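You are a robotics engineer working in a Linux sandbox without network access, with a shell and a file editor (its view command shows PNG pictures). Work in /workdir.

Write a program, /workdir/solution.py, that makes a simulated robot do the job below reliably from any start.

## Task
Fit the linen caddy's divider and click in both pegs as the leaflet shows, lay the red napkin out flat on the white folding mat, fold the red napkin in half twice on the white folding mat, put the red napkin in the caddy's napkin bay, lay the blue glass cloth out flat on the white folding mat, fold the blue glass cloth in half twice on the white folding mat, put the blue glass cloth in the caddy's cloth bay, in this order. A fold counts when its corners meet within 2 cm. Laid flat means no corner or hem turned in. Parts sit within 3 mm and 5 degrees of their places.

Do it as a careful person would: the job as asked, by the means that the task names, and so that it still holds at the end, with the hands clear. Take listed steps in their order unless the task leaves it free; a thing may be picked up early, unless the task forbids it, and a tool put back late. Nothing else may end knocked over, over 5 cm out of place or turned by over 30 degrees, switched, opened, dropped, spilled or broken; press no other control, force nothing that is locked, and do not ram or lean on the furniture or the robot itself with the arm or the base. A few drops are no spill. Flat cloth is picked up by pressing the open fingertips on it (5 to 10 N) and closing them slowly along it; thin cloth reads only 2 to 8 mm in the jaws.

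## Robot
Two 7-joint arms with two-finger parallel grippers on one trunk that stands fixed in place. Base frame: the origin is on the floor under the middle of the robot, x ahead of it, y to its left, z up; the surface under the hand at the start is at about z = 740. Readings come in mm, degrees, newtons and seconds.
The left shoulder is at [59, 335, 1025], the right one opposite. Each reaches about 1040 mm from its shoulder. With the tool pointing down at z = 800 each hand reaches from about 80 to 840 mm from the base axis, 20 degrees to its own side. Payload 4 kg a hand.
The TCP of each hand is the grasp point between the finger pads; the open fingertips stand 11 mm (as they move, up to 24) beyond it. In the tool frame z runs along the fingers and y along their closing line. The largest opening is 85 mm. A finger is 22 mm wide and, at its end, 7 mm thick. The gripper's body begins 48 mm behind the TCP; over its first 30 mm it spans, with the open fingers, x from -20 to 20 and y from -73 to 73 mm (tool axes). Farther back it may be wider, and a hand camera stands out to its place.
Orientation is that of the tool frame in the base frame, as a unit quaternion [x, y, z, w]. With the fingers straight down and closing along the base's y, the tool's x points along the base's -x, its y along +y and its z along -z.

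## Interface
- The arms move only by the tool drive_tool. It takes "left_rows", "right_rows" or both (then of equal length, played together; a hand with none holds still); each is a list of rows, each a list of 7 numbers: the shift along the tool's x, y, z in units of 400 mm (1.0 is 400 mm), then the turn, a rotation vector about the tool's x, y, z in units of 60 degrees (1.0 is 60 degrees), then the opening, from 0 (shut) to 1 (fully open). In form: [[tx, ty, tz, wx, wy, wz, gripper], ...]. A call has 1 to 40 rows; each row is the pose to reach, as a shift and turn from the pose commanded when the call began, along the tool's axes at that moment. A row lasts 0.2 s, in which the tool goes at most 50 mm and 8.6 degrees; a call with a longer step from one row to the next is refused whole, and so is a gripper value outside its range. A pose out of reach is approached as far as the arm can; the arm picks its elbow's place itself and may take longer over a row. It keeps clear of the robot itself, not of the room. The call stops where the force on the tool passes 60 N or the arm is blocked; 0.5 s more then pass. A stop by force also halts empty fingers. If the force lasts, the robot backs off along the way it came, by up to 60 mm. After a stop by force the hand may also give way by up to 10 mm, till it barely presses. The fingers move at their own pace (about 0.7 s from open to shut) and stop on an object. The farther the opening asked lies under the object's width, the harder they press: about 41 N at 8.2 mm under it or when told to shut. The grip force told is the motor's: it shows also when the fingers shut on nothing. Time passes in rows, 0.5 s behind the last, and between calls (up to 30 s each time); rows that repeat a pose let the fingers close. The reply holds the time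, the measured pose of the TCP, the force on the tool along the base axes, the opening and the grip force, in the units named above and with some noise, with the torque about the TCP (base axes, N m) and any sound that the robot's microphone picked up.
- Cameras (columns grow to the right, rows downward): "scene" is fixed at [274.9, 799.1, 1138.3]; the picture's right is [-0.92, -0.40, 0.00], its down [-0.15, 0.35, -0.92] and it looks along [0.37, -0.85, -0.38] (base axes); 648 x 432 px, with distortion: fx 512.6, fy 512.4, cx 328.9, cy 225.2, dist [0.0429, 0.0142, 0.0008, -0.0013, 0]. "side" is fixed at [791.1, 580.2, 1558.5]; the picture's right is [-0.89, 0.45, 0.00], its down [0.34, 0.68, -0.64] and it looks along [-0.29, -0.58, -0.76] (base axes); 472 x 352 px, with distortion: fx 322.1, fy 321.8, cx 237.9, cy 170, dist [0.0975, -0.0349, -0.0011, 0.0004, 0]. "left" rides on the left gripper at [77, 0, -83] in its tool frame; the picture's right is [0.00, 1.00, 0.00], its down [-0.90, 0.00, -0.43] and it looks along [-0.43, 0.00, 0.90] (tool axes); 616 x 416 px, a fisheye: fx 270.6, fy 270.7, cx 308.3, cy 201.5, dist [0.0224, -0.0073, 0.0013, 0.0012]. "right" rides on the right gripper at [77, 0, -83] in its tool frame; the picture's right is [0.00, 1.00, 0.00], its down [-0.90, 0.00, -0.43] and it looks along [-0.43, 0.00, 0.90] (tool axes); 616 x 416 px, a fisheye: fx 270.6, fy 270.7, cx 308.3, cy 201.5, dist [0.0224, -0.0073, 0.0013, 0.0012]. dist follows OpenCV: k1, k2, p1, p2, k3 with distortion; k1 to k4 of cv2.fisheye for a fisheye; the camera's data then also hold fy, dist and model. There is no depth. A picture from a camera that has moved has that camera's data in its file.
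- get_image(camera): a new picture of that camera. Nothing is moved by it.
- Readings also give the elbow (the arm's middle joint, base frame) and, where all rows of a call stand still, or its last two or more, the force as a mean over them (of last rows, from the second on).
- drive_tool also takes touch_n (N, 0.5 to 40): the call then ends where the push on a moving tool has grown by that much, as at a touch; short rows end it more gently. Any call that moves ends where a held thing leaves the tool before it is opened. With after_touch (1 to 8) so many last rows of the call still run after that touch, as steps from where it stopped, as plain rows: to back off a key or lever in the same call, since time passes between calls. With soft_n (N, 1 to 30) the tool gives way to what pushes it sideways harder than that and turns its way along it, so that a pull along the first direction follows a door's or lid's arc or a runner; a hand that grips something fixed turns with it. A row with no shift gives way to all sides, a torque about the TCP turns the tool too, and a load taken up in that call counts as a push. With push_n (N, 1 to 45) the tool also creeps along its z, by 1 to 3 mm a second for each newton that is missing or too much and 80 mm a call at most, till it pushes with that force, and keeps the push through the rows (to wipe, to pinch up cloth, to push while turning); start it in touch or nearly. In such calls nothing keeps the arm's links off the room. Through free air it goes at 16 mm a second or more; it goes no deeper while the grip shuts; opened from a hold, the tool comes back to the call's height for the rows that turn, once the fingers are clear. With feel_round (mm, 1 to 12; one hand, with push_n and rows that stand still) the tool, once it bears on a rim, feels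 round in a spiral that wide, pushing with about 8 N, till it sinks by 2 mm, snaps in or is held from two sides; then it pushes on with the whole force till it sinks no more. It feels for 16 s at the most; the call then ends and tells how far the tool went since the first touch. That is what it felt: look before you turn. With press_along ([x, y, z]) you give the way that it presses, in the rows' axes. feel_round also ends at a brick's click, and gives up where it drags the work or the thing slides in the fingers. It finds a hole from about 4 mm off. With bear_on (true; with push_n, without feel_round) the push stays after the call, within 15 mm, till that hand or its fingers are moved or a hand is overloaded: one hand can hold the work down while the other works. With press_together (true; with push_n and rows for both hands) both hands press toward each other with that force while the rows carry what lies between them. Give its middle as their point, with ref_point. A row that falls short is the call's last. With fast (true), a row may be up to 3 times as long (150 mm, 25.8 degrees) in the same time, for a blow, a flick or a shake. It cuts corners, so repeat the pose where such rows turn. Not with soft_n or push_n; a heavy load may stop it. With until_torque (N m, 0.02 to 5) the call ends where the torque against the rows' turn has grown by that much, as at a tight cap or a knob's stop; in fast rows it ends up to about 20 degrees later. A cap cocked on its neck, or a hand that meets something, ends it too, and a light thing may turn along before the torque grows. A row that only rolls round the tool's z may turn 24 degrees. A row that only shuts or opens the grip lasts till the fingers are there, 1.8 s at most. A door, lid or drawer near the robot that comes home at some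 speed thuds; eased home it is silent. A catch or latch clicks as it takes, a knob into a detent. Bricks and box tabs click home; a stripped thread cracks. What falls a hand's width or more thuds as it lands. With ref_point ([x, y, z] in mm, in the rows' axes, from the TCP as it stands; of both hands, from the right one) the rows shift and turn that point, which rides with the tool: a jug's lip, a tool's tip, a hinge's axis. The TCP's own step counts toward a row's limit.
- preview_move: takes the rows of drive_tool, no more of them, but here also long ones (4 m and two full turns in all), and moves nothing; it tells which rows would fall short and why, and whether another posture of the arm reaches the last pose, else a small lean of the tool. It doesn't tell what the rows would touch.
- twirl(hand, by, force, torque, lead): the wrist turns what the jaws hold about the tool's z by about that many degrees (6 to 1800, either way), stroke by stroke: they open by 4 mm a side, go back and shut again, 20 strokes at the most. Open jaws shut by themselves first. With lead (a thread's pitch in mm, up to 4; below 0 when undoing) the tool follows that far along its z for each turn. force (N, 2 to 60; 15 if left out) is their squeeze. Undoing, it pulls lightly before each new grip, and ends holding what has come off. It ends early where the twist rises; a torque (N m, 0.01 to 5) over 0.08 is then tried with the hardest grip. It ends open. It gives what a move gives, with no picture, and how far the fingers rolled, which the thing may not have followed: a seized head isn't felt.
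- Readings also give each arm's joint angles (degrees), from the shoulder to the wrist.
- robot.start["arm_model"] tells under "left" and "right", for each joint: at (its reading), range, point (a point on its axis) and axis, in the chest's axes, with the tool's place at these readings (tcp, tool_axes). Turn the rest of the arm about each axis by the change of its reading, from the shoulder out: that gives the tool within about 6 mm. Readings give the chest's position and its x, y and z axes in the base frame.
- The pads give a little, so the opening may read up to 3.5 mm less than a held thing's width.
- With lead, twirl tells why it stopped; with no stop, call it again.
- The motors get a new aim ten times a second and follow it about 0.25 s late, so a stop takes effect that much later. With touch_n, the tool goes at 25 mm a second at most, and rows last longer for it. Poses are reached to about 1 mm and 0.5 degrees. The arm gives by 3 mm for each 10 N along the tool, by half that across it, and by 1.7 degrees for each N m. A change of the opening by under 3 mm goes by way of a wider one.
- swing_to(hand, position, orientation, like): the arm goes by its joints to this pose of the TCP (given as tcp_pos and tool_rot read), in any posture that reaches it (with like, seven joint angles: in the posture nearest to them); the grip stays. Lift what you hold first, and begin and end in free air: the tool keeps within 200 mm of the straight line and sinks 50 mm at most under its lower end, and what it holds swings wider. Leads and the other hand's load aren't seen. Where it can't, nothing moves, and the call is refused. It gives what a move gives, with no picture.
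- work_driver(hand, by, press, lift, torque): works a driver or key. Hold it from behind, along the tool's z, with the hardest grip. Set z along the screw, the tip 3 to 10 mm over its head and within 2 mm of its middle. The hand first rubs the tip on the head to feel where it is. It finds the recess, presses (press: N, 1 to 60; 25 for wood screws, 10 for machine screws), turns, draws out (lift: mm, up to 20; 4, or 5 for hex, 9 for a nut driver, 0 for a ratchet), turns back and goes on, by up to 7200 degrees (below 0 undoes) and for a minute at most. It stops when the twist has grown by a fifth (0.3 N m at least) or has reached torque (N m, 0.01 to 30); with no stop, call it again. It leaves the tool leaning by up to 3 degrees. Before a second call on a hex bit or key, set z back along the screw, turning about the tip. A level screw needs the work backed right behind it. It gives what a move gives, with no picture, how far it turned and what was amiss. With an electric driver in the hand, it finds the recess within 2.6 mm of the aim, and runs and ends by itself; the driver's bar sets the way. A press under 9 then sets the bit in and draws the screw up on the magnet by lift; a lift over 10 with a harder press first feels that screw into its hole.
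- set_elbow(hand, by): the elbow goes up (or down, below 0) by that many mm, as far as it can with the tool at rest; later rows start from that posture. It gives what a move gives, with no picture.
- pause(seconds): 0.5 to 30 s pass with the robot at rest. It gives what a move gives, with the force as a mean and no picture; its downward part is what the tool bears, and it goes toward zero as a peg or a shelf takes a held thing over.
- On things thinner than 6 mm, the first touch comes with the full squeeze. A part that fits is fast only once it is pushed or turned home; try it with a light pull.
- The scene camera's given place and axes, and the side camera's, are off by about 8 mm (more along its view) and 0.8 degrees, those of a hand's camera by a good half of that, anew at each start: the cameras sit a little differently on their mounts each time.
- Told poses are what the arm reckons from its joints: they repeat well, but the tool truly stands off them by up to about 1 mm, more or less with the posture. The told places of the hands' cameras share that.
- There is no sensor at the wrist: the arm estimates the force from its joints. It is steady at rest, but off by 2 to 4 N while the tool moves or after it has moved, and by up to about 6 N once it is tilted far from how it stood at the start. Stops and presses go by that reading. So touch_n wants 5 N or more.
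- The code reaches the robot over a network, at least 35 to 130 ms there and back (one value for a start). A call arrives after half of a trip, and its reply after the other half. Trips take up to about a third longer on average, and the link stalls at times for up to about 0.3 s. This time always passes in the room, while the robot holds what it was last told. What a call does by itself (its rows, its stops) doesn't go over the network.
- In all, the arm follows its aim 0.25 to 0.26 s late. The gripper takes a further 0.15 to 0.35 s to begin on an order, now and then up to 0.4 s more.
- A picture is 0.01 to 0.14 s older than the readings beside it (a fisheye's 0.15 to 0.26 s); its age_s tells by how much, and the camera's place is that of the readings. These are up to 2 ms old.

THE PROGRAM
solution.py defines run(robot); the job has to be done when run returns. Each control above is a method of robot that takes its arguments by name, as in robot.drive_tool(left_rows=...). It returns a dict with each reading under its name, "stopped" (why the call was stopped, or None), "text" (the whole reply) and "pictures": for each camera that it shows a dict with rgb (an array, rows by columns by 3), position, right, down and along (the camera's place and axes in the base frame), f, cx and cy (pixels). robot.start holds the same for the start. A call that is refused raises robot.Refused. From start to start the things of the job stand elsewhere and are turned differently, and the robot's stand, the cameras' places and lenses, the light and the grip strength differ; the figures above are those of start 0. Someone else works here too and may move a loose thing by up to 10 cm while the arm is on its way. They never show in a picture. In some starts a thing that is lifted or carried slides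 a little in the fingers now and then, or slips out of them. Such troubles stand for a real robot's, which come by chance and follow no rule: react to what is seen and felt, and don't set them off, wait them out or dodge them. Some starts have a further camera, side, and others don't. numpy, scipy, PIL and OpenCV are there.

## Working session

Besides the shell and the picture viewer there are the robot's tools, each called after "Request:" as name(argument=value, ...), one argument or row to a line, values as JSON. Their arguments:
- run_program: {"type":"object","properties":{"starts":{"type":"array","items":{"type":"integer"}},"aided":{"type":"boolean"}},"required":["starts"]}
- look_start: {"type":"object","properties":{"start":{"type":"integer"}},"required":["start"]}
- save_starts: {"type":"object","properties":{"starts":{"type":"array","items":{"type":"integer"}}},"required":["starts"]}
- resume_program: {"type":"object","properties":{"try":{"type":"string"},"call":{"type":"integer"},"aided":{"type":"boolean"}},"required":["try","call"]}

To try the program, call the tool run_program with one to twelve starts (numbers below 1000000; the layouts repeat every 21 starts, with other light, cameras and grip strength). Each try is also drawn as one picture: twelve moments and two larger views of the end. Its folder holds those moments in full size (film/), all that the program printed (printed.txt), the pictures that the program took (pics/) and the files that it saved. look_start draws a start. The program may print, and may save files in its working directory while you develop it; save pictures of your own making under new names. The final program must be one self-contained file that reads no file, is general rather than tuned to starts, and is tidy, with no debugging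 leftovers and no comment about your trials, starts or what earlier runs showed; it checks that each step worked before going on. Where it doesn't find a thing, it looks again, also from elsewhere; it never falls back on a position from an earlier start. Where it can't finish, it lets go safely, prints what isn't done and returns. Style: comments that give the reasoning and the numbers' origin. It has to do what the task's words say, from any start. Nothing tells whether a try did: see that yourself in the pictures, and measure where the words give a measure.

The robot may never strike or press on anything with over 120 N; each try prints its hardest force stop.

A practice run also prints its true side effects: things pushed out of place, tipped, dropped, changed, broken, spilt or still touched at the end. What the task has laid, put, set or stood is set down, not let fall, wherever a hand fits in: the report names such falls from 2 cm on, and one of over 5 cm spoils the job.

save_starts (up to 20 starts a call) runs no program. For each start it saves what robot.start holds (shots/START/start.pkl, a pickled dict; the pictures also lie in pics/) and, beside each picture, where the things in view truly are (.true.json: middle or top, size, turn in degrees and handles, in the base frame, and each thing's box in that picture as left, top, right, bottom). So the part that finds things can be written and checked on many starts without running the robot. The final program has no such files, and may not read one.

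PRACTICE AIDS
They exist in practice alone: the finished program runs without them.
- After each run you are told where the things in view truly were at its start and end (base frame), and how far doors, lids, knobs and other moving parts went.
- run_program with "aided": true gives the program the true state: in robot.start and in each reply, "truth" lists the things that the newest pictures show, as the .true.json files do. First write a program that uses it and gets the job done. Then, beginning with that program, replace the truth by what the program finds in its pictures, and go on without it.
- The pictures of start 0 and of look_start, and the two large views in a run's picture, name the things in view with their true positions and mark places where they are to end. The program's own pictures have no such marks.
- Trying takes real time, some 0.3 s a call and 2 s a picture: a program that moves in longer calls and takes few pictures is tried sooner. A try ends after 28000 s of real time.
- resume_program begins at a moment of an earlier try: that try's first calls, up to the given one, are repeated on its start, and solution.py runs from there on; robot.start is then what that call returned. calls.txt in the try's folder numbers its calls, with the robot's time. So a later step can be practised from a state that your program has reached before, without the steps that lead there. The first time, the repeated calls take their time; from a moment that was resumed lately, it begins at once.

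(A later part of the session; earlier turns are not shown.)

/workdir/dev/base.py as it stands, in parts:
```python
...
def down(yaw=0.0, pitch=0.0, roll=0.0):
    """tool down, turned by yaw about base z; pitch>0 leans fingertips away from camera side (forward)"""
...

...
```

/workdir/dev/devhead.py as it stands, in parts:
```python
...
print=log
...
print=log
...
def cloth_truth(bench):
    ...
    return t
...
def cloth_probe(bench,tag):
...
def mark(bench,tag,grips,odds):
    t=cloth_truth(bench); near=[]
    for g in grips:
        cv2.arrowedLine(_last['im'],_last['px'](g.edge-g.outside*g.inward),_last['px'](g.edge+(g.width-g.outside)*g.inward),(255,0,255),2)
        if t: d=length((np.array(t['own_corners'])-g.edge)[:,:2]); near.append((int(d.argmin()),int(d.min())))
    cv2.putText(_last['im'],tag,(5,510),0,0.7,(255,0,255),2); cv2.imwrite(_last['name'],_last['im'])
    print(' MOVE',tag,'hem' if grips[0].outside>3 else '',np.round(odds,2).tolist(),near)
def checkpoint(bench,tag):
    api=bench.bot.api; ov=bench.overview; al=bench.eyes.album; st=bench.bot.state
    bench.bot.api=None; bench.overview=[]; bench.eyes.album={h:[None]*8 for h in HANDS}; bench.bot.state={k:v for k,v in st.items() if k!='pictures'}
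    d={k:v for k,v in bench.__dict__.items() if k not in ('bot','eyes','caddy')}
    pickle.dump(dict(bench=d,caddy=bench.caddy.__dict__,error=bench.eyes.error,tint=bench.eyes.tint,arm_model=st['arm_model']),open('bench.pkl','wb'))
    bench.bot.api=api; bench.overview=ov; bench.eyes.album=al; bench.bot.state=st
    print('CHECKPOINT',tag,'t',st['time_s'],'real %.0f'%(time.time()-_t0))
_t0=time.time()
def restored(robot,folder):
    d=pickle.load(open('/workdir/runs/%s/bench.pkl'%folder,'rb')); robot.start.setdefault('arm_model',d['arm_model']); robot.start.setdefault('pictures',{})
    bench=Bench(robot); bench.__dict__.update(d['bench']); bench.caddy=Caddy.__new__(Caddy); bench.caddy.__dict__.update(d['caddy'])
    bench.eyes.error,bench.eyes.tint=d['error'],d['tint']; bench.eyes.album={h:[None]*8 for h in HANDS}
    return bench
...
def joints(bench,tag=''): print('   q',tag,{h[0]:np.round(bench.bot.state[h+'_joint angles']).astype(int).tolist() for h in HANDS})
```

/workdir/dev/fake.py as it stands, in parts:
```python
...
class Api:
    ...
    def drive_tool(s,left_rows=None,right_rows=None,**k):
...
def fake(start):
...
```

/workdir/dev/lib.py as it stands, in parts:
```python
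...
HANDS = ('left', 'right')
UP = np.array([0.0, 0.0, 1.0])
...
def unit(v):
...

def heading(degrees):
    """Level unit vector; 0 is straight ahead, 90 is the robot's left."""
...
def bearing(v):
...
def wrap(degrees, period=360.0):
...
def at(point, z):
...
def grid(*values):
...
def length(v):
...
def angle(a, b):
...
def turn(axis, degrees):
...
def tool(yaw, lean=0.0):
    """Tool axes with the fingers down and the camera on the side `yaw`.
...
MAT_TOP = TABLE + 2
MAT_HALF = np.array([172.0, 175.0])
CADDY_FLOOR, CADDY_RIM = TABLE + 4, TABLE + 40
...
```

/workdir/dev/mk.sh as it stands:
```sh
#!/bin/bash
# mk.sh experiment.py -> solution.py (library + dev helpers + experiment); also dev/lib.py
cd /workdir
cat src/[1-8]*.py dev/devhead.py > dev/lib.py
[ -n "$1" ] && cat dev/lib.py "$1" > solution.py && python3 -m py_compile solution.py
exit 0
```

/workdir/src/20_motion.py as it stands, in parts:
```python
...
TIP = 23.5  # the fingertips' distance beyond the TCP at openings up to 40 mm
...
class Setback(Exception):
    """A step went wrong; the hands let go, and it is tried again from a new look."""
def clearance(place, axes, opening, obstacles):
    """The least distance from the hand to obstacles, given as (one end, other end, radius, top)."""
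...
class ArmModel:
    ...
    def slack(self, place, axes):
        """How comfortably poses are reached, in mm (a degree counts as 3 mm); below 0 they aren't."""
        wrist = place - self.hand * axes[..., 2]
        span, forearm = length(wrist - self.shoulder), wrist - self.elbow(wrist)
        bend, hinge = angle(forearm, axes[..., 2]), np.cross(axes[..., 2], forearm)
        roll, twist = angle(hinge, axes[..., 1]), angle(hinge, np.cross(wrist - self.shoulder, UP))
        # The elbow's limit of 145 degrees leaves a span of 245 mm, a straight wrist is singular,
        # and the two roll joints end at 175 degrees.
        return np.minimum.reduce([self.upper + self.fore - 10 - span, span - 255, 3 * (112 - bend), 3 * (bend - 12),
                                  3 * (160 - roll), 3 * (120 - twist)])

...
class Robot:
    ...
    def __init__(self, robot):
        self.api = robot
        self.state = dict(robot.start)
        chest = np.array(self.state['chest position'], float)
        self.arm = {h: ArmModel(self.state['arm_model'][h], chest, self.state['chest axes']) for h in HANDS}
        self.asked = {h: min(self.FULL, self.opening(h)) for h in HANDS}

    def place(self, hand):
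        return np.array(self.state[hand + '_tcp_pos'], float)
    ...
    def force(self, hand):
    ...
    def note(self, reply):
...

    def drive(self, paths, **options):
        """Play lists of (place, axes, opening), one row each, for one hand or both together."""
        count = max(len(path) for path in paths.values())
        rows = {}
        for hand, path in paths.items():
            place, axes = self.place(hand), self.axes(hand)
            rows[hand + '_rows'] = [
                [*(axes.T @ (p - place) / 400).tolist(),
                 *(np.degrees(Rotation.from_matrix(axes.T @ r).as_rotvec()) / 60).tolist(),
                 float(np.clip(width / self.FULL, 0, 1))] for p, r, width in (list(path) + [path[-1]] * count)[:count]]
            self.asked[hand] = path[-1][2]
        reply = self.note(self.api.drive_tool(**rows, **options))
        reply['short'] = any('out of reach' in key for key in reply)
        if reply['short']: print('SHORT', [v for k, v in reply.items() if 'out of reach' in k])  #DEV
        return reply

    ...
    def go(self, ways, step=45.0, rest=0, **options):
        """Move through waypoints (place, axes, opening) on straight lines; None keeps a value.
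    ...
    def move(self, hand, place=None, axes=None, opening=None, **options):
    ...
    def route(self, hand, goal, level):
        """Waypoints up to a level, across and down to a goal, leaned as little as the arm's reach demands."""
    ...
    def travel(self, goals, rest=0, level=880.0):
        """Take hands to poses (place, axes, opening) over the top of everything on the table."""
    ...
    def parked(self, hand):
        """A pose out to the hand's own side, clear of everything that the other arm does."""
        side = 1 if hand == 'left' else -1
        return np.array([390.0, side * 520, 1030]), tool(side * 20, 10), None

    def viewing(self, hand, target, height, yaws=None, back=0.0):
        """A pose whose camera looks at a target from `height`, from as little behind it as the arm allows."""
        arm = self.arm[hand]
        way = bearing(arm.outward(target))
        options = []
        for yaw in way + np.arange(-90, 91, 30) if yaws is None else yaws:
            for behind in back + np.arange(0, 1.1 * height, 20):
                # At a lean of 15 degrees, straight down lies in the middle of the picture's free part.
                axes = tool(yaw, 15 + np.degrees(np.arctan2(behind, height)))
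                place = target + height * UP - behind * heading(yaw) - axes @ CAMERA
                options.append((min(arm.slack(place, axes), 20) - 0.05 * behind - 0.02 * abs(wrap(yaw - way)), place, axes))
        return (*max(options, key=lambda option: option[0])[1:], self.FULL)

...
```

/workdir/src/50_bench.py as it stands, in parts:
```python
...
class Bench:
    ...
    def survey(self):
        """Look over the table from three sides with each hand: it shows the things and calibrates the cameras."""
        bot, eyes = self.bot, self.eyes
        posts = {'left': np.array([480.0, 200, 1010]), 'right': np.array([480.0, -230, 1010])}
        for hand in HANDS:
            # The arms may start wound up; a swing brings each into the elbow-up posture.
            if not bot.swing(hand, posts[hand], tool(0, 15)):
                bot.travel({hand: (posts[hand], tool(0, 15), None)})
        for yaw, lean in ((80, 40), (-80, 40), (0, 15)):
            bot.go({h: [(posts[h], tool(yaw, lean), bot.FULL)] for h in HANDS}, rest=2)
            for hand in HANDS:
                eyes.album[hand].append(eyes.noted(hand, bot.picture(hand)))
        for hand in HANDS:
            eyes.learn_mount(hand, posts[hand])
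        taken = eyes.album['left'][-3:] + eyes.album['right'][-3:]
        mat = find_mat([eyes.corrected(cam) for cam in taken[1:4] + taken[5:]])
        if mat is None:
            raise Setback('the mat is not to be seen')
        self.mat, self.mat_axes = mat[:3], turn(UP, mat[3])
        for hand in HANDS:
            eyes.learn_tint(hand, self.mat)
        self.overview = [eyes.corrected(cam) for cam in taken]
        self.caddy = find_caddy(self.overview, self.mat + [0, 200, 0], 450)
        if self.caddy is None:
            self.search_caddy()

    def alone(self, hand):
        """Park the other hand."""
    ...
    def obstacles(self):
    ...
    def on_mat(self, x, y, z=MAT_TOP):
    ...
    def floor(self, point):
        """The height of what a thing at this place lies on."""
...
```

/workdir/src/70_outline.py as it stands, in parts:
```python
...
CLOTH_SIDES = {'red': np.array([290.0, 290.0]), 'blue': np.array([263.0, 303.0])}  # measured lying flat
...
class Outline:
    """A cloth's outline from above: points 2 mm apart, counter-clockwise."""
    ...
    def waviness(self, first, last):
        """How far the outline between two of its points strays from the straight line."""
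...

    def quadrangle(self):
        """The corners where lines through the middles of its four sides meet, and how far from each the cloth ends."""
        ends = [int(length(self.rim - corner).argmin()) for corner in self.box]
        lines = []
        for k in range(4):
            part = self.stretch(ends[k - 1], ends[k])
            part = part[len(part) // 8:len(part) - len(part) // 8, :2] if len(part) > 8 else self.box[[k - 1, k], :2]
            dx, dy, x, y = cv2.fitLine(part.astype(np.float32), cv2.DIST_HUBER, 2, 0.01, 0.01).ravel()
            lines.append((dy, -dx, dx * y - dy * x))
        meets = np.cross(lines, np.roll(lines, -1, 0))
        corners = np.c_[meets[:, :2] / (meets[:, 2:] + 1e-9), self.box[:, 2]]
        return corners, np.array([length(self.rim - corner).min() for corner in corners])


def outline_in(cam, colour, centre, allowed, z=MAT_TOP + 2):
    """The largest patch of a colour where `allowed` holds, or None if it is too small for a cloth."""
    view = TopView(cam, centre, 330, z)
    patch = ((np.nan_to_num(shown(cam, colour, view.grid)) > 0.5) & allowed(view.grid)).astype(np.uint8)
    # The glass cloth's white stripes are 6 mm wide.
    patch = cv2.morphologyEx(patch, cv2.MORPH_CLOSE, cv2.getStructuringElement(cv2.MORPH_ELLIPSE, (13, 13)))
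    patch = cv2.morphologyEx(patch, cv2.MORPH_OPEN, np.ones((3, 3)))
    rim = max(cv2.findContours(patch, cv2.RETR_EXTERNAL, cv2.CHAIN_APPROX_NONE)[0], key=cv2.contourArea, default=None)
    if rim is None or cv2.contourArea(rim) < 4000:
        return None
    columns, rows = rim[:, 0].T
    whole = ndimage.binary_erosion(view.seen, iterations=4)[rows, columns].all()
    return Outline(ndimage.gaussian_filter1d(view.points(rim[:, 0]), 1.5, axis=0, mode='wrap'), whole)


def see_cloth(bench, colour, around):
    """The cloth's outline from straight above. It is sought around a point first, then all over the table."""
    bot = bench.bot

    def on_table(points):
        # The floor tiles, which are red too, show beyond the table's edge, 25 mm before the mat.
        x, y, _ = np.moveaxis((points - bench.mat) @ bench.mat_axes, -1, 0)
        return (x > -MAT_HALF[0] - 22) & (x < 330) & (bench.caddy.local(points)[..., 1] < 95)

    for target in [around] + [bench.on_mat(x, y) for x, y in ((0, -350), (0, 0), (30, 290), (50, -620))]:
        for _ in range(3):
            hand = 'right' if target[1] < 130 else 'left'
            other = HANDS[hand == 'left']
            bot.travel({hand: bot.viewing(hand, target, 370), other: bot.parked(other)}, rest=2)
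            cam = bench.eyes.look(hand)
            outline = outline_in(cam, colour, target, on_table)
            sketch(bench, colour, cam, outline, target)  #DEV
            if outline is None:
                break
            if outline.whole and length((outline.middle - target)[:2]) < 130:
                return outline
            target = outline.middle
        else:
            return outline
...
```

View /workdir/view/a.png

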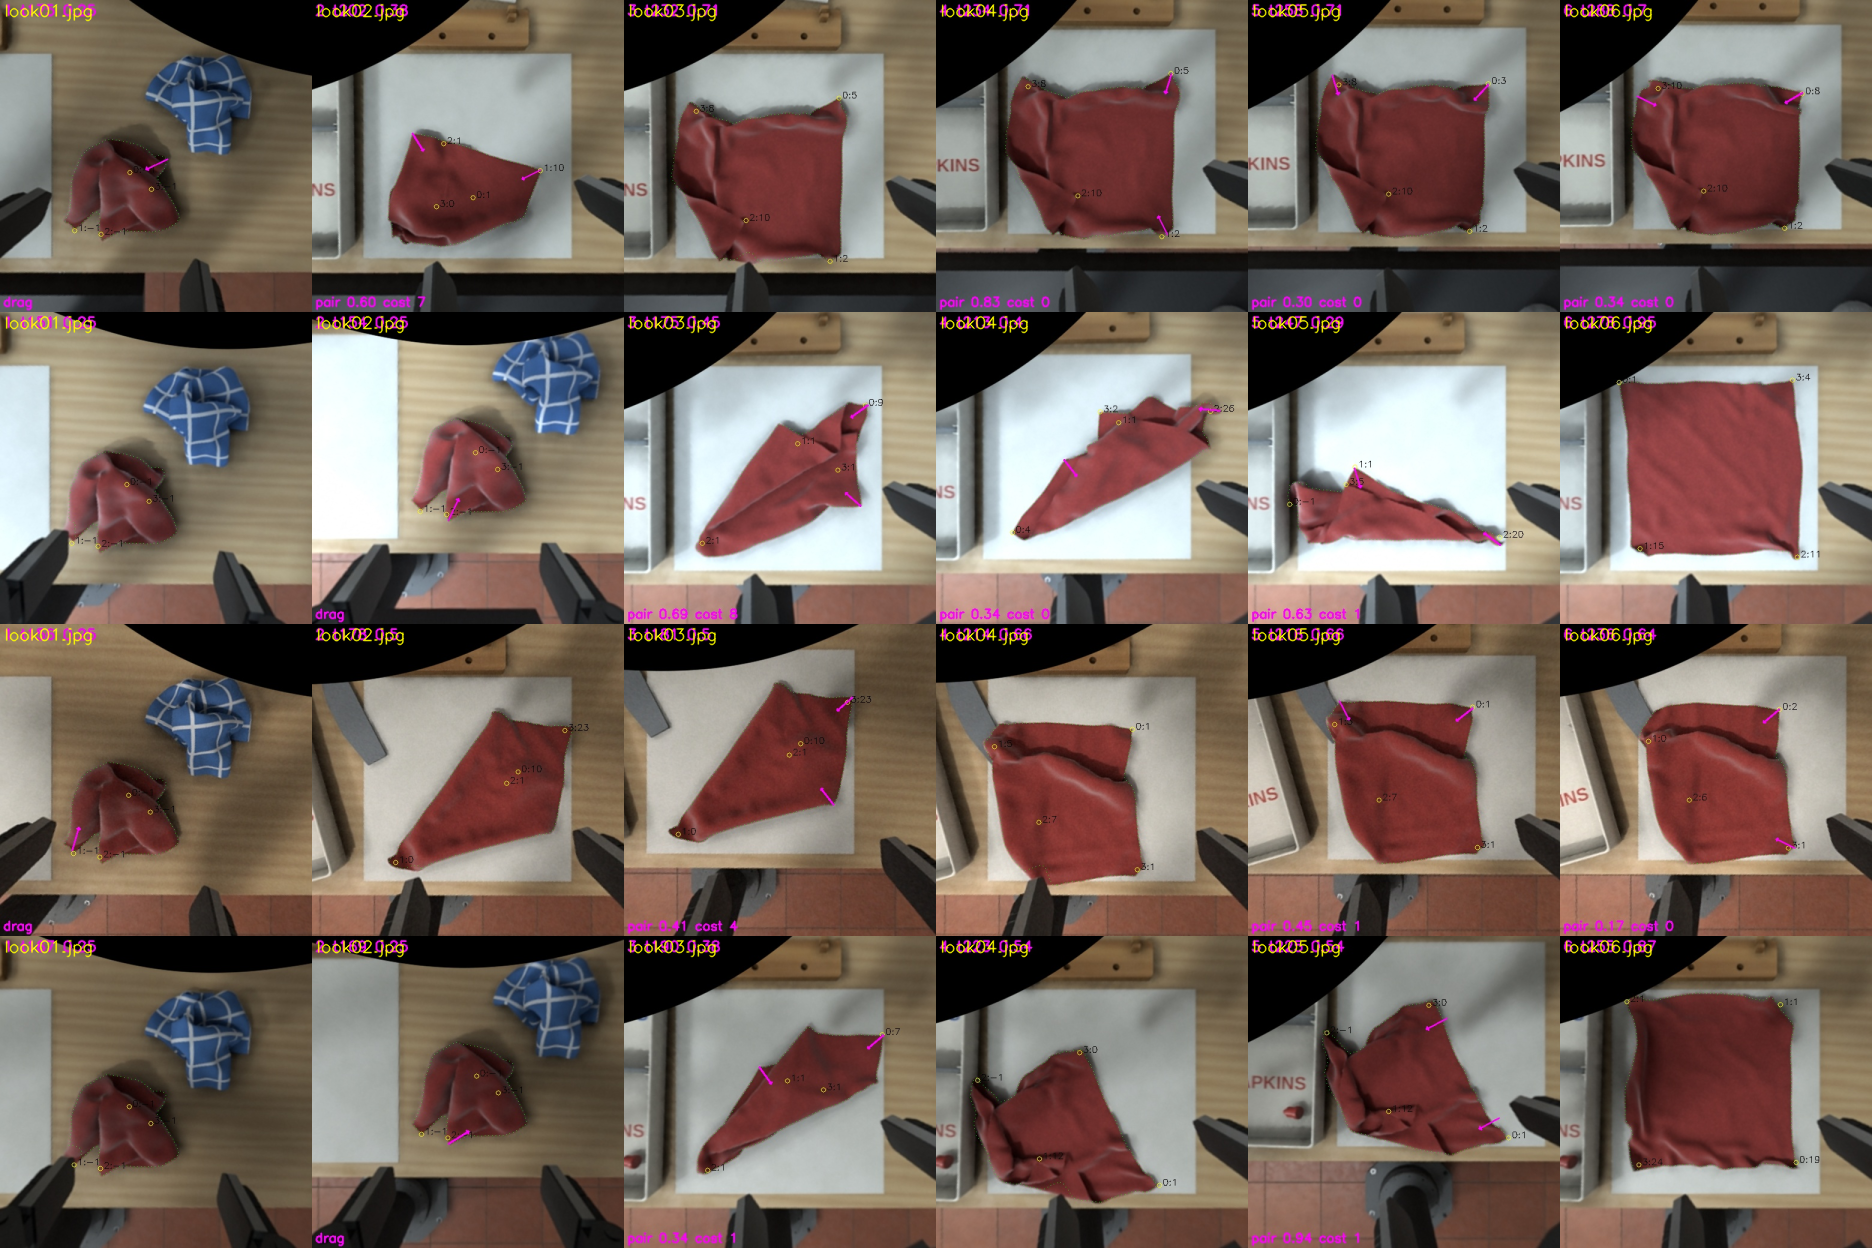

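```bash
cd /workdir; grep -h -E "span|hanging" runs/029_start*/log.txt | sed -E 's/ +span ([0-9]+) pull ([-0-9.]+)/ \1:\2/g' | cut -c1-330 | head -20; cp -r src src_v1
python3 - <<'EOF'
import re
p='/workdir/src/20_motion.py'; s=open(p).read()
s=s.replace("""        # The elbow's limit of 145 degrees leaves a span of 245 mm, a straight wrist is singular,
        # and the two roll joints end at 175 degrees.
        return np.minimum.reduce([self.upper + self.fore - 10 - span, span - 255, 3 * (112 - bend), 3 * (bend - 12),
                                  3 * (160 - roll), 3 * (120 - twist)])""","""        trunk = np.hypot(wrist[..., 0], np.maximum(wrist[..., 2] - self.shoulder[2], 0))
        # The elbow's limit of 145 degrees leaves a span of 245 mm, a straight wrist is singular,
        # and the two roll joints end at 175 degrees.
        return np.minimum.reduce([self.upper + self.fore - 10 - span, span - 265, trunk - 200, 3 * (112 - bend),
                                  3 * (bend - 12), 3 * (160 - roll), 3 * (120 - twist)])""")
s=s.replace("""    def drive(self, paths, **options):
        \"\"\"Play lists of (place, axes, opening), one row each, for one hand or both together.\"\"\"
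        count = max(len(path) for path in paths.values())
        rows = {}
        for hand, path in paths.items():
            place, axes = self.place(hand), self.axes(hand)
            rows[hand + '_rows'] = [
                [*(axes.T @ (p - place) / 400).tolist(),
                 *(np.degrees(Rotation.from_matrix(axes.T @ r).as_rotvec()) / 60).tolist(),
                 float(np.clip(width / self.FULL, 0, 1))] for p, r, width in (list(path) + [path[-1]] * count)[:count]]
            self.asked[hand] = path[-1][2]
        reply = self.note(self.api.drive_tool(**rows, **options))
""","""    def rows(self, paths):
        \"\"\"drive_tool's rows for lists of (place, axes, opening), for one hand or both together.\"\"\"
        rows = {}
        for hand, path in paths.items():
            place, axes = self.place(hand), self.axes(hand)
            rows[hand + '_rows'] = [[*(axes.T @ (p - place) / 400).tolist(),
                                     *(np.degrees(Rotation.from_matrix(axes.T @ r).as_rotvec()) / 60).tolist(),
                                     float(np.clip((width or 0) / self.FULL, 0, 1))] for p, r, width in path]
        return rows

    def reaches(self, paths):
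        \"\"\"Whether the robot itself finds that these poses can be passed in turn.\"\"\"
        reply = self.api.preview_move(**self.rows(paths))
        print('  PREVIEW', {k: v for k, v in reply.items() if k not in ('pictures', 'truth')})  #DEV
        return True

    def drive(self, paths, **options):
        reply = self.note(self.api.drive_tool(**self.rows(paths), **options))
        self.asked.update({hand: path[-1][2] for hand, path in paths.items()})
""")
s=s.replace("return np.array([390.0, side * 520, 1030]), tool(side * 20, 10), None","return np.array([470.0, side * 530, 960]), tool(side * 20, 10), None")
s=s.replace("""        if reply['short']: print('SHORT', [v for k, v in reply.items() if 'out of reach' in k])  #DEV""","""        if reply['short']: print('SHORT', [(k, v) for k, v in reply.items() if 'out of reach' in k], {h[0]: np.round(reply[h + '_joint angles']).astype(int).tolist() for h in paths})  #DEV""")
s=s.replace("""                # At a lean of 15 degrees, straight down lies in the middle of the picture's free part.
                axes = tool(yaw, 15 +""","""                # At a lean of 17 degrees, straight down lies in the middle of the picture's free part.
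                axes = tool(yaw, 17 +""")
s=s.replace("""        self.asked = {h: min(self.FULL, self.opening(h)) for h in HANDS}
""","""        self.asked = {h: min(self.FULL, self.opening(h)) for h in HANDS}
        self.empty = {h: 0.0 for h in HANDS}  # what the jaws read when shut on nothing
""")
open(p,'w').write(s)
p='/workdir/src/50_bench.py'; s=open(p).read()
s=s.replace("""        for yaw, lean in ((80, 40), (-80, 40), (0, 15)):""","""        bot.go({h: [(None, None, 0)] for h in HANDS}, rest=3)
        bot.empty = {h: bot.opening(h) for h in HANDS}
        print('empty', bot.empty)  #DEV
        for yaw, lean in ((80, 40), (-80, 40), (0, 15)):""")
open(p,'w').write(s)
p='/workdir/src/70_outline.py'; s=open(p).read()
a=s.index("    def quadrangle(self):"); b=s.index("def outline_in")
s=s[:a]+'''    def corners(self):
        """The four corners of a flat cloth, and how far short of each it ends.

        A corner is where its two hems would meet. Hems bow by 10 mm, so each is followed only near
        the corner, yet beyond the 25 mm that a pinched tip spoils."""
        def meeting(one, other):
            lines = []
            for part in (one, other):
                dx, dy, x, y = cv2.fitLine(part[:, :2].astype(np.float32), cv2.DIST_HUBER, 2, 0.01, 0.01).ravel()
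                lines.append((dy, -dx, dx * y - dy * x))
            meet = np.cross(*lines)
            return at(meet / (meet[2] + 1e-9), self.box[0, 2])

        found = []
        for corner in self.box:
            rim = np.roll(self.rim, -int(length(self.rim - corner).argmin()), 0)
            point = meeting(rim[14:48], rim[-48:-14])
            found.append(point if length(point - corner) < 45 and angle(rim[40] - rim[14], rim[-40] - rim[-14]) < 115 else corner)
        return np.array(found), np.array([length(self.rim - corner).min() for corner in found])

    def nearest(self, point):
        return int(length(self.rim - point).argmin())


'''+s[b:]
s=s.replace("bot.viewing(hand, target, 370)","bot.viewing(hand, target, 410)")
open(p,'w').write(s)
EOF
cat > src/75_hands.py <<'EOF'


# ---------------------------------------------------------------- handling cloth

# A point of a hand's course. `tips` are places for the fingertips' lowest point, all with the same
# tool axes. The fingers close along `way`. `pitch` puts the wrist ahead along the way and `roll` to
# the left of it; each degree that reach takes from the pitch costs `firm`.
Station = collections.namedtuple('Station', 'tips way pitch firm opening roll', defaults=(0, 0))
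# A pinch: the outer finger lands `outside` an edge, and the inner one `width` mm farther `inward`.
Grip = collections.namedtuple('Grip', 'edge inward width outside')

CORNER = (42, 4)  # width and outside that stand 15 mm of a corner up between the pads
WIPE = 38.0
LEANS = np.arange(-44, 45, 4.0)


def pinch_station(bench, grip):
    """An outer finger that lands beside the cloth is 2 mm the lower one, so that it scrapes under every layer."""
    middle = grip.edge + (grip.width / 2 - grip.outside) * grip.inward
    return Station([at(middle, bench.floor(middle))], grip.inward, -3 * (grip.outside > 0), 4, grip.width)


def release_station(tips, way, pitch=15):
    """Pinched cloth stands upright in the jaws; pitched ahead, it falls forward when they open."""
    return Station([tips, tips + WIPE * way], way, pitch, 0.6, 16)


def hand_options(bench, hand, course, facing, liked):
    """For each lean about the closing line: its cost and the poses along a course."""
    total, chosen = 0.1 * np.abs(LEANS - liked) + 0.012 * (LEANS - liked) ** 2, []
    for tips, way, pitch, firm, opening, roll in course:
        changes = np.arange(-60, 61, 4.0) if firm < 1 else np.arange(-4, 5, 2.0)
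        # A roll is a wish only, and in free air the arm may also roll where its reach demands it.
        changes, rolls = grid(changes, roll + np.arange(-45, 46, 15) if firm < 0.2 else [roll]).T
        axes = turn(np.cross(UP, way), pitch + changes) @ tool(bearing(way) + 90 * facing, LEANS[:, None] - facing * rolls)
        offsets = -TIP * axes[..., 2] + (np.abs(axes[..., 2, :2]) @ [11, opening / 2 + 4])[..., None] * UP
        cost = firm * np.abs(changes) + 0.12 * np.abs(rolls - roll)
        for point in tips:
            cost = cost + np.interp(bench.bot.arm[hand].slack(point + offsets, axes), (-300, 6, 60), (900, 1, 0))
            if point[2] < CADDY_FLOOR + 60:
                cost = cost + 8 * np.maximum(3 - clearance(point + offsets, axes, opening, bench.obstacles()), 0)
        best = np.arange(len(LEANS)), cost.argmin(1)
        total = total + cost[best]
        chosen.append([(tips[0] + offset, rot, None) for offset, rot in zip(offsets[best], axes[best])])
    return list(zip(total, zip(*chosen)))


def plan(bench, courses, facings=None, leans=None):
    """The cheapest poses along one or two hands' courses that keep the arms apart, and their cost.

    A facing is 1 for the camera left of the way and -1 for right. Each hand keeps one lean
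    throughout, since a change would twist the cloth in the jaws."""
    options = [sorted((option for facing in ((1, -1) if facings is None else facings[hand])
                       for option in hand_options(bench, hand, course, facing, leans[hand] if leans else 0)),
                      key=lambda option: option[0])[:20] for hand, course in courses.items()]
    for choice in sorted(itertools.product(*options), key=lambda choice: sum(cost for cost, _ in choice)):
        poses = {hand: list(option[1]) for hand, option in zip(courses, choice)}
        if len(poses) == 1 or all(bench.bot.gap(*pair) > 28 for pair in zip(poses['left'], poses['right'])):
            return sum(cost for cost, _ in choice), poses
    return np.inf, None


def lean_of(axes):
    return np.degrees(np.arcsin(axes[2, 0]))


def facing_of(axes, way):
    return 1 if np.cross(way, axes[:, 0])[2] > 0 else -1


def holding(bot, hand):
    """A layer of cloth adds 1.5 mm or more to what empty jaws read."""
    return bot.asked[hand] == 0 and bot.opening(hand) > bot.empty[hand] + 1.0


def hover(bench, grips, poses):
    bot = bench.bot
    for hand in set(HANDS) - set(grips):
        bench.alone(HANDS[hand == 'left'])
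    bot.travel({h: (poses[h][0] + 35 * UP, poses[h][1], grip.width) for h, grip in grips.items()}, rest=2)


def pinch(bench, grips, poses, tries=1):
    """Press the open fingertips down and close them slowly. At an edge, the outer finger does the sweeping."""
    bot = bench.bot
    for attempt in range(tries):
        # A miss has pushed the edge in, so the next try is wider on that side.
        widths = {h: grip.width + 14 * attempt for h, grip in grips.items()}
        places = {h: poses[h][0] + 7 * attempt * grip.inward for h, grip in grips.items()}
        bot.go({h: [(places[h] + rise * UP, poses[h][1], widths[h]) for rise in (16, 16, 5)] for h in grips}, step=30, rest=1)
        # A row that only shuts would last till the fingers are there, hence the 0.3 mm to and fro.
        shares = np.r_[0, 0, np.linspace(0, 1, 12), 1]
        bot.drive({h: [(bot.place(h) + (0.42 * widths[h] * share * (grip.outside > 0) + 0.3 * (k % 2)) * grip.inward,
                        bot.axes(h), widths[h] * (1 - share)) for k, share in enumerate(shares)]
                   for h, grip in grips.items()}, push_n=7)
        print('  pinched', {h[0]: (bot.opening(h), round(lean_of(bot.axes(h))), round(bot.force(h)[2].item())) for h in grips}, bot.state['stopped'], in_jaws(bench, grips))  #DEV
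        grips = {h: grip for h, grip in grips.items() if not holding(bot, h)}
        if not grips:
            return
        bot.go({h: [(bot.place(h) + 4 * UP, None, None)] for h in grips})
        release(bench, {h: -grip.inward for h, grip in grips.items()})
    raise Setback('the fingers missed the cloth')


def release(bench, ways):
    """Open while moving on, so that the rear finger stays behind the cloth and then strokes it down."""
    bot = bench.bot
    starts = {h: bot.place(h) for h in ways}
    bot.drive({h: [(starts[h] + ahead * way, bot.axes(h), 16) for ahead in (0, 2, 4, 6, 8, 8)] for h, way in ways.items()})
    bot.go({h: [(starts[h] + WIPE * way + rise * UP, None, None) for rise in (0, 30)] for h, way in ways.items()}, step=12)


def stroke(bench, start, end, height):
    """Sweep shut fingertips along just over the cloth; they turn down what stands up or is turned in on top."""
    bot, way = bench.bot, unit(at(end - start, 0))
    course = [Station([at(start, MAT_TOP + height), at(end, MAT_TOP + height)], way, 0, 0.5)]
    _, poses = min((plan(bench, {hand: course}) for hand in HANDS), key=lambda option: option[0])
    (hand, ((place, axes, _),)), = poses.items()
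    bot.travel({hand: (place + 30 * UP, axes, 0), HANDS[hand == 'left']: bot.parked(HANDS[hand == 'left'])})
    bot.move(hand, place, step=15, rest=1)
    bot.go({hand: [(place + at(end - start, rise), None, None) for rise in (0, 30)]}, step=12)


def drag(bench, hand):
    """Let the cloth hang from one hand and lay it out toward the right, so that a corner trails on the mat."""
    bot = bench.bot
    start, end = bench.on_mat(10, 135), bench.on_mat(-70, -265)
    way = unit(end - start)
    here, facing = bot.tips(hand), facing_of(bot.axes(hand), way)
    # The longest hang is the diagonal, 420 mm.
    course = [Station([start + (end - start) * share + rise * UP], way, 10, 0.1)
              for share, rise in ((0, 420), (0.1, 340), (0.5, 160), (0.88, 45))]
    poses = plan(bench, {hand: course + [release_station(end + 6 * UP, way, 25)]}, leans={hand: 0})[1][hand]
    bot.go({hand: bot.route(hand, poses[0], 1020)}, rest=2)
    bot.go({hand: poses[1:]}, step=35)
    head = bot.tips(hand)
    release(bench, {hand: way})
    return head, way


def put_down(bench):
    """After a setback: lay down whatever cloth is still held, and lift the hands clear."""
    bot = bench.bot
    high = [h for h in HANDS if holding(bot, h) and bot.tips(h)[2] > CADDY_RIM][-1:]
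    free = [h for h in HANDS if h not in high]
    bot.go({h: [(None, None, max(bot.asked[h], 30))] * 2 for h in free})
    bot.travel({h: bot.parked(h) for h in free})
    for hand in high:
        drag(bench, hand)
EOF
cat > src/80_cloth.py <<'EOF'


# ---------------------------------------------------------------- laying flat

SIDE = {'left': 1, 'right': -1}
TIP_HELD = 9.0  # how much of each hem a pinched corner puts into the jaws


def lifting_courses(bench, grips, facings):
    """From two pinches straight up, then round and over until the cloth hangs across the mat."""
    tips = {h: grip.edge + 0.7 * grip.width * grip.inward for h, grip in grips.items()}
    line, middle = tips['left'] - tips['right'], (tips['left'] + tips['right']) / 2
    swing, courses = wrap(bearing(bench.mat_axes[:, 1]) - bearing(line)), {}
    for hand, grip in grips.items():
        # The closing line turns the short way until it is square to the line between the hands.
        square = unit(np.cross(line, UP))
        ahead = 1 if square @ grip.inward > 0 else -1
        courses[hand] = [pinch_station(bench, grip), Station([at(tips[hand], MAT_TOP + 90)], grip.inward, 0, 0.19)] + [
            Station([at(middle + share * (bench.mat - middle) + SIDE[hand] * turn(UP, share * swing) @ line / 2, MAT_TOP + rise)],
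                    ahead * turn(UP, share * swing) @ square, 0, 0.1, 0, 28 * SIDE[hand] * ahead)
            for share, rise in ((0, 250), (0.5, 310), (1, 320))]
    return courses


def pair_plan(bench, grips):
    """Which hand takes which of two grips: cost, grips and poses by hand."""
    best = np.inf, None, None
    for one, other in (grips, grips[::-1]):
        line, taken = one.edge - other.edge, {'left': one, 'right': other}
        if unit(line) @ bench.mat_axes[:, 1] > -0.15:
            # Cameras that face each other need 230 mm between the hands.
            facings = {h: (1, -1) if length(line) > 280 else (1 if np.cross(taken[h].inward, SIDE[h] * line)[2] > 0 else -1,)
                       for h in HANDS}
            cost, poses = plan(bench, lifting_courses(bench, taken, facings), facings)
            if cost < best[0]:
                best = cost, taken, poses
    return best


def stretch(bench, longest):
    """Move the hands apart until the cloth between them is taut. Returns their span."""
    bot, across, zero = bench.bot, bench.mat_axes[:, 1], None
    while True:
        span = length(bot.tips('left') - bot.tips('right')) + 10
        bot.go({h: [(bot.place(h) + SIDE[h] * 5 * across, None, None)] for h in HANDS})
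        pull = (bot.force('right') - bot.force('left')) @ across / 2
        # The force reading shifts by a few newtons whenever the arms start to move, so the first step sets its zero.
        zero = pull if zero is None else zero
        print(' %.0f:%.1f' % (span, pull - zero), end='')  #DEV
        if not all(holding(bot, h) for h in HANDS):
            raise Setback('the cloth slid from the fingers')
        if pull - zero > 2.5 or span > longest:
            return span - 1.2 * (pull - zero) - 2


def curtain(end, way, span, hang):
    """Courses that lay a curtain down along a way. The hem touches first, and from then on it is dragged."""
    courses = {}
    for hand in HANDS:
        outward = SIDE[hand] * np.cross(UP, way) * np.sign(way[0])
        side, last = np.sign(np.cross(way, outward)[2]), end + span / 2 * outward
        # A corner is let go along its diagonal and well pitched, else its tip keeps standing up.
        courses[hand] = [Station([last - back * way + rise * UP], way, 12, 0.1, 0, 28 * side) for back, rise in (
            (hang + 25, hang + 35), (hang + 20, hang + 8), (hang - 45, hang - 35), (75, 85))] + [
            Station([last - 25 * way + 32 * UP], turn(UP, 35 * side) @ way, 28, 0.25),
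            release_station(last + 4 * UP, turn(UP, 45 * side) @ way, 28)]
    return courses


def spread(bench, grips, poses, size, odds):
    """Lift the cloth by two pinches, pull it taut between them and lay it out.

    Held by neighbouring corners it goes square on the mat. Otherwise it goes along a diagonal of
    the mat, which leaves the hem below the likelier corner within reach of both hands."""
    bot = bench.bot
    x, y, _ = bench.mat_axes.T
    hover(bench, grips, {h: poses[h][0] for h in HANDS})
    if not bot.reaches(poses):
        raise Setback('the arms would not reach')
    pinch(bench, grips, {h: poses[h][0] for h in HANDS}, tries=2)
    leans = {h: lean_of(bot.axes(h)) for h in HANDS}
    flipped = np.sign(sum(np.cross(grip.inward, grips['left'].edge - grips['right'].edge)[2] for grip in grips.values()))
    bot.go({h: poses[h][1:] for h in HANDS}, step=40, rest=1)
    span = stretch(bench, length(size))
    cloth_probe(bench, 'hanging span %.0f' % span)  #DEV
    misses = np.abs(span + 2 * TIP_HELD - size)
    if misses.min() < 22:
        hang = size[1 - misses.argmin()] - TIP_HELD
        lays = [(way, bench.mat + way * (hang - TIP_HELD) / 2 + min(0, 140 - span / 2) * y, hang) for way in (x, -x)]
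    elif span > size.max():
        lays = [(way, bench.mat + 90 * way + (140 - span / 2) * y, 230) for way in (x, -x)]
    else:
        aside = (odds['right'] - odds['left']) * max(span / 2 - 45, 0)
        lays = [(way, bench.mat + 135 * way + aside * np.sign(way[0]) * np.cross(UP, way), size.max())
                for way in (turn(UP, a) @ x for a in (35, -35, 145, -145))]
    options = []
    for way, end, hang in lays:
        courses = curtain(end, way, span, hang)
        cost, poses = plan(bench, courses, {h: (facing_of(bot.axes(h), np.sign(way[0]) * x),) for h in HANDS}, leans)
        # Laid the way it was pinched, the cloth turns over, and whatever the pinch doubled ends up on top.
        options.append((cost + 8 * (np.sign(way[0]) != flipped), way, poses, {h: courses[h][-1].way for h in HANDS}))
    print('  lays', [(round(bearing(o[1])), np.round(o[0]).item()) for o in options], 'flip to', flipped)  #DEV
    _, way, poses, wipes = min(options, key=lambda option: option[0])
    if poses is None:
        raise Setback('the arms would meet')
    bot.go({h: poses[h][:1] for h in HANDS}, step=35, rest=3)
    bot.go({h: poses[h][1:] for h in HANDS}, step=30)
    heads = [(bot.tips(h), 0.95 if misses.min() < 12 else odds[h]) for h in HANDS]
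    cloth_probe(bench, 'down ' + in_jaws(bench, HANDS)); joints(bench)  #DEV
    release(bench, wipes)
    return heads, way


def corner_odds(outline, trail):
    """The outline's vertices with the chance that each is a corner of the cloth.

    A crease meets a hem at 90 degrees or more, so a sharper vertex is a corner unless a pinch made
    it. What trails last behind the hands hung lowest, and that is always a corner."""
    vertices, odds = outline.vertices(), []
    for vertex in vertices:
        chance = np.interp(vertex.angle, (95, 115, 150), (0.8, 0.3, 0.05))
        if trail is not None:
            heads, way = trail
            if vertex.point @ way < (outline.rim @ way).min() + 12:
                chance = max(chance, np.interp(vertex.angle, (110, 150), (0.95, 0.5)))
            for head, was in heads:
                if length((vertex.point - head)[:2]) < 45:
                    chance = was * np.interp(vertex.angle, (115, 150), (1, 0.5))
        odds.append(chance)
    return vertices, odds


def promising_pairs(outline, size, trail):
    """Pairs of vertices for the two hands, as (promise, vertices, their odds of being corners)."""
    pairs = []
    for (a, p), (b, q) in itertools.combinations(zip(*corner_odds(outline, trail)), 2):
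        apart = length(a.point - b.point)
        if apart < 105:
            continue
        match = np.interp(min(np.abs(apart + 4 - size)), (14, 35), (1, 0))
        straight = min(outline.waviness(a.index, b.index), outline.waviness(b.index, a.index)) < 16
        # Two neighbouring corners end the search. A corner and a point of its hem bring a neighbour to light.
        neighbours = 0 if apart > size.max() + 20 else 0.35 + 0.4 * match + 0.25 * match * straight
        ending = max(p * q, 0.5 * match * max(p, q)) * neighbours
        opening = max(p, q) * (0.2 + 0.2 * straight + 0.1 * min(apart / 200, 1)) * (apart < size.max() + 20)
        pairs.append((ending + (1 - ending) * opening, (a, b), (p, q)))
    return pairs


def drag_by_an_edge(bench, outline, trail, missed):
    """Drag the cloth over the mat by its likeliest corner or, out of a heap, by a fold, which spares the corners."""
    options = []
    for vertex, chance in zip(*corner_odds(outline, trail)):
        for hand, veer in itertools.product(HANDS, (0, -30, 30)):
            grip = Grip(vertex.point, turn(UP, veer) @ vertex.inward, *CORNER)
            cost, poses = plan(bench, {hand: [pinch_station(bench, grip)]})
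            cost += 0.1 * abs(veer) + 25 * (hand == 'left') + (10 if trail is None else -40) * chance
            options.append((cost + 30 * sum(length(vertex.point - point) < 25 for point in missed), hand, grip, poses[hand][0], chance))
    if not options:
        raise Setback('the cloth shows no edge to take')
    _, hand, grip, pose, chance = min(options, key=lambda option: option[0])
    mark(bench, 'drag', [grip], [chance])  #DEV
    missed.append(grip.edge)
    hover(bench, {hand: grip}, {hand: pose})
    pinch(bench, {hand: grip}, {hand: pose}, tries=2)
    head, way = drag(bench, hand)
    return [(head, chance)], way


def spread_once(bench, outline, size, trail, missed):
    """The most promising move that the arms can make. Returns where the hands let go, and their way.

    `missed` lists the points where a move has failed since the cloth last changed."""
    best = -np.inf, None
    if length((outline.middle - bench.mat)[:2]) < 200:
        pairs = [(promise * 0.6 ** sum(length(v.point - point) < 25 for v in pair for point in missed), pair, odds)
                 for promise, pair, odds in promising_pairs(outline, size, trail)]
        for promise, pair, odds in sorted(pairs, key=lambda pair: -pair[0])[:6]:
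            for veers in [(0, 0)] + list(itertools.product((25, -25), repeat=2)):
                if promise - 0.05 * any(veers) <= max(best[0], 0.12):
                    break
                grips = [Grip(v.point, turn(UP, veer) @ v.inward, *CORNER) for v, veer in zip(pair, veers)]
                cost, taken, poses = pair_plan(bench, grips)
                merit = promise - 0.05 * any(veers) - max(cost - 25, 0) / 150
                if cost < 70 and merit > best[0]:
                    best = merit, (taken, poses, size, dict(zip(HANDS, odds if taken['left'] is grips[0] else odds[::-1])))
    if best[1] is None:
        return drag_by_an_edge(bench, outline, trail, missed)
    mark(bench, 'pair %.2f' % best[0], list(best[1][0].values()), list(best[1][3].values()))  #DEV
    missed += [grip.edge for grip in best[1][0].values()]
    return spread(bench, *best[1])


def flatness(bench, outline, size):
    """None unless the cloth lies open and on the mat; else its corners and how far short of each it ends."""
    if outline.area < 0.88 * size.prod():
        return None
    corners, gaps = outline.corners()
    ends = [outline.nearest(corner) for corner in corners]
    waves = np.array([outline.waviness(ends[k - 1], ends[k]) for k in range(4)])
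    sides = length(corners - np.roll(corners, 1, 0))
    short = min((np.tile(wanted, 2) - sides for wanted in (size, size[::-1])), key=lambda short: np.abs(short).sum())
    local = ((corners - bench.mat) @ bench.mat_axes)[:, :2]
    print('  flat? gaps', gaps, 'waves', waves, 'short', short, 'local', local.round().astype(int).tolist())  #DEV
    if gaps.max() < 45 and waves.max() < 30 and short.max() < 17 and np.all(np.abs(local) < MAT_HALF + 3):
        return corners, gaps
    return None


def lay_flat(bench, colour, around):
    size, trail, missed, stroked = CLOTH_SIDES[colour], None, [], False
    for _ in range(ROUNDS):
        outline = see_cloth(bench, colour, around)
        flat, around = flatness(bench, outline, size), outline.middle
        # A tip that stands up at 60 degrees falls 9 mm short, one that is turned in 18 mm.
        if flat and flat[1].max() < (11 if stroked else 7):
            return outline
        try:
            if flat and not stroked:
                stroked = True
                for corner, gap in zip(*flat):
                    if gap > 6:
                        outward = unit(corner - flat[0].mean(0))
                        print(' STROKE', (corner - bench.mat)[:2], gap)  #DEV
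                        stroke(bench, corner - (2 * gap + 25) * outward, corner + 15 * outward, 3)
            else:
                trail = spread_once(bench, outline, size, trail, missed)
                around, missed, stroked = bench.mat, [], False
        except Setback as trouble:
            print('Laying out the %s cloth: %s.' % (colour, trouble))
            if any(bench.bot.tips(h)[2] > CADDY_RIM + 30 and holding(bench.bot, h) for h in HANDS):
                trail, missed = None, []
            put_down(bench)
    raise Setback("the %s cloth won't lie flat" % colour)
ROUNDS = 9
EOF
cat >> dev/devhead.py <<'EOF'
def in_jaws(bench,hands):
    t=cloth_truth(bench); out=''
    if t:
        for h in hands:
            d=(np.array(t['own_corners'])-bench.bot.tips(h))@bench.bot.axes(h); k=int(length(d).argmin())
            out+=' %s:c%d%s'%(h[0],k,(d[k]*[1,1,-1]).round().astype(int).tolist())
    return out
EOF
python3 - <<'EOF'
p='/workdir/dev/devhead.py'; s=open(p).read()
s=s.replace("pickle.dump(dict(bench=d,","pickle.dump(dict(empty=bench.bot.empty,bench=d,").replace("bench.eyes.error,bench.eyes.tint=d['error'],d['tint'];","bench.bot.empty=d.get('empty',bench.bot.empty); bench.eyes.error,bench.eyes.tint=d['error'],d['tint'];")
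s=s.replace("'hem' if grips[0].outside>3 else '',","")
s=s.replace("print('CHECKPOINT',tag,'t',st['time_s'],'real %.0f'%(time.time()-_t0))","print('CHECKPOINT',tag,'t',st['time_s'],'real %.0f'%(time.time()-_t0),'cpu %.0f'%time.process_time())")
open(p,'w').write(s)
EOF
cat > dev/t2.py <<'EOF'
from fake import *
import time,glob
Api.preview_move=lambda s,**k:{}
Api.swing_to=lambda s,**k:dict(s.st,stopped=None)
lib.mark=lambda b,tag,g,o: print(' MOVE',tag,np.round(o,2))
lib.joints=lambda *a:None
def stretch(bench,longest): return SPAN
lib.stretch=stretch
for start in map(int,sys.argv[1:]):
  for f,SPAN,trail in (('029_start5/look03',130,([],heading(130))),('029_start5/look04',272,None),('029_start2/look07',272,None),('029_start2/look01',272,None)):
    b,api=fake(start); d=pickle.load(open('/workdir/runs/%s.pkl'%f,'rb')); o=Outline(d['rim']-d['mat']+b.mat,True)
    t=time.time(); print(start,f,flatness(b,o,CLOTH_SIDES['red']) is not None)
    try: spread_once(b,o,CLOTH_SIDES['red'],trail,[])
    except Setback as e: print('SETBACK',e)
    print('   worst',np.round(api.worst),'cpu %.1f'%(time.time()-t))
EOF
dev/mk.sh; cd dev; python3 t2.py 0 1 5 11 16 2>&1 | grep -v -E "pinched|PREVIEW"
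```

```text
 171:0.0 178:3.2  plan cost 27
  TRUTH hanging span 172 t=217 [[179, -84, 64], [165, -92, 345], [160, 65, 287], [169, 140, 91]] open 0.12 top 354 d [281, 168, 210, 226, 269, 344]
 218:0.0 228:0.6 237:0.9 247:0.4 258:0.0 268:-0.1 277:0.2 288:1.0 297:3.7  plan cost 24
  TRUTH hanging span 289 t=309 [[165, -163, 333], [164, -33, 91], [135, 198, 138], [175, 112, 337]] open 0.13 top 357 d [274, 238, 220, 276, 412, 286]
  TRUTH hanging span 236 t=337 [[165, -177, 301], [161, -88, 69], [137, 166, 134], [175, 80, 297]] open 0.14 top 322 d [248, 264, 188, 258, 383, 284]
  TRUTH hanging span 233 t=365 [[151, -171, 304], [164, -53, 72], [156, 192, 166], [172, 85, 295]] open 0.15 top 315 d [260, 263, 168, 258, 389, 262]
  TRUTH hanging span 191 t=404 [[163, -139, 291], [161, 104, 308], [153, 153, 43], [141, -86, 45]] open 0.11 top 308 d [244, 269, 240, 252, 383, 325]
 172:0.0 183:-0.3 192:0.1 202:1.2 210:0.6 223:0.7 231:3.1  plan cost 19
  TRUTH hanging span 224 t=210 [[163, -114, 331], [181, 87, 307], [197, 187, 159], [166, 13, 109]] open 0.14 top 353 d [204, 179, 183, 256, 349, 211]
  TRUTH hanging span 185 t=239 [[162, -133, 296], [119, -106, 40], [162, 141, 34], [171, 131, 311]] open 0.17 top 314 d [260, 251, 277, 265, 379, 364]
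  TRUTH hanging span 201 t=271 [[147, -149, 301], [129, -107, 46], [142, 128, 38], [155, 118, 318]] open 0.14 top 318 d [259, 236, 280, 268, 382, 354]
 232:0.0 241:1.8 250:1.0 261:0.1 271:1.3 281:1.4 290:2.0 301:1.7 310:3.6  plan cost 10
  TRUTH hanging span 303 t=233 [[115, 199, 226], [193, 79, 235], [163, -161, 340], [192, 93, 262]] open 0.16 top 348 d [143, 264, 268, 135, 381, 30]
 224:0.0 233:1.0 243:1.0 253:2.1 261:4.1  plan cost 12
  TRUTH hanging span 253 t=264 [[147, 151, 65], [162, 123, 330], [162, -155, 341], [165, -119, 62]] open 0.08 top 349 d [266, 279, 281, 271, 413, 361]
  TRUTH hanging span 214 t=324 [[157, 143, 288], [170, -131, 308], [173, -117, 25], [149, 146, 66]] open 0.09 top 315 d [276, 283, 268, 222, 370, 369]
 133:0.0 143:0.3 152:0.6 162:3.5  plan cost 25
  TRUTH hanging span 154 t=200 [[151, -64, 67], [155, 154, 64], [185, 91, 247], [163, -79, 336]] open 0.15 top 347 d [219, 195, 194, 269, 240, 358]
 231:0.0 242:1.4 251:2.5 259:4.5  plan cost 18
  TRUTH hanging span 251 t=289 [[156, 132, 346], [166, -141, 326], [159, -162, 63], [168, 102, 63]] open 0.08 top 348 d [274, 263, 265, 284, 408, 358]
0 029_start5/look03 False
Traceback (most recent call last):
  File "/workdir/dev/t2.py", line 13, in <module>
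    try: spread_once(b,o,CLOTH_SIDES['red'],trail,[])
         ~~~~~~~~~~~^^^^^^^^^^^^^^^^^^^^^^^^^^^^^^^^^
  File "/workdir/dev/lib.py", line 1491, in spread_once
    cost, taken, poses = pair_plan(bench, grips)
                         ~~~~~~~~~^^^^^^^^^^^^^^
  File "/workdir/dev/lib.py", line 1342, in pair_plan
    cost, poses = plan(bench, lifting_courses(bench, taken, facings), facings)
                  ~~~~^^^^^^^^^^^^^^^^^^^^^^^^^^^^^^^^^^^^^^^^^^^^^^^^^^^^^^^^
  File "/workdir/dev/lib.py", line 1212, in plan
    options = [sorted((option for facing in ((1, -1) if facings is None else facings[hand])
               ~~~~~~^^^^^^^^^^^^^^^^^^^^^^^^^^^^^^^^^^^^^^^^^^^^^^^^^^^^^^^^^^^^^^^^^^^^^^
  File "/workdir/dev/lib.py", line 1213, in <genexpr>
    for option in hand_options(bench, hand, course, facing, leans[hand] if leans else 0)),
                  ~~~~~~~~~~~~^^^^^^^^^^^^^^^^^^^^^^^^^^^^^^^^^^^^^^^^^^^^^^^^^^^^^^^^^^
  File "/workdir/dev/lib.py", line 1194, in hand_options
    axes = turn(np.cross(UP, way), pitch + changes) @ tool(bearing(way) + 90 * facing, LEANS[:, None] - facing * rolls)
                                                      ~~~~^^^^^^^^^^^^^^^^^^^^^^^^^^^^^^^^^^^^^^^^^^^^^^^^^^^^^^^^^^^^^
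  File "/workdir/dev/lib.py", line 58, in tool
    return turn(UP, yaw) @ turn([0, 1, 0], -lean) @ np.diag([1.0, -1.0, -1.0])
                           ~~~~^^^^^^^^^^^^^^^^^^
  File "/workdir/dev/lib.py", line 50, in turn
    return Rotation.from_rotvec(unit(axis) * np.radians(degrees)[..., None]).as_matrix()
           ~~~~~~~~~~~~~~~~~~~~^^^^^^^^^^^^^^^^^^^^^^^^^^^^^^^^^^^^^^^^^^^^^
  File "scipy/spatial/transform/_rotation.pyx", line 1280, in scipy.spatial.transform._rotation.Rotation.from_rotvec
ValueError: Expected `rot_vec` to have shape (3,) or (N, 3), got (23, 5, 3)
```

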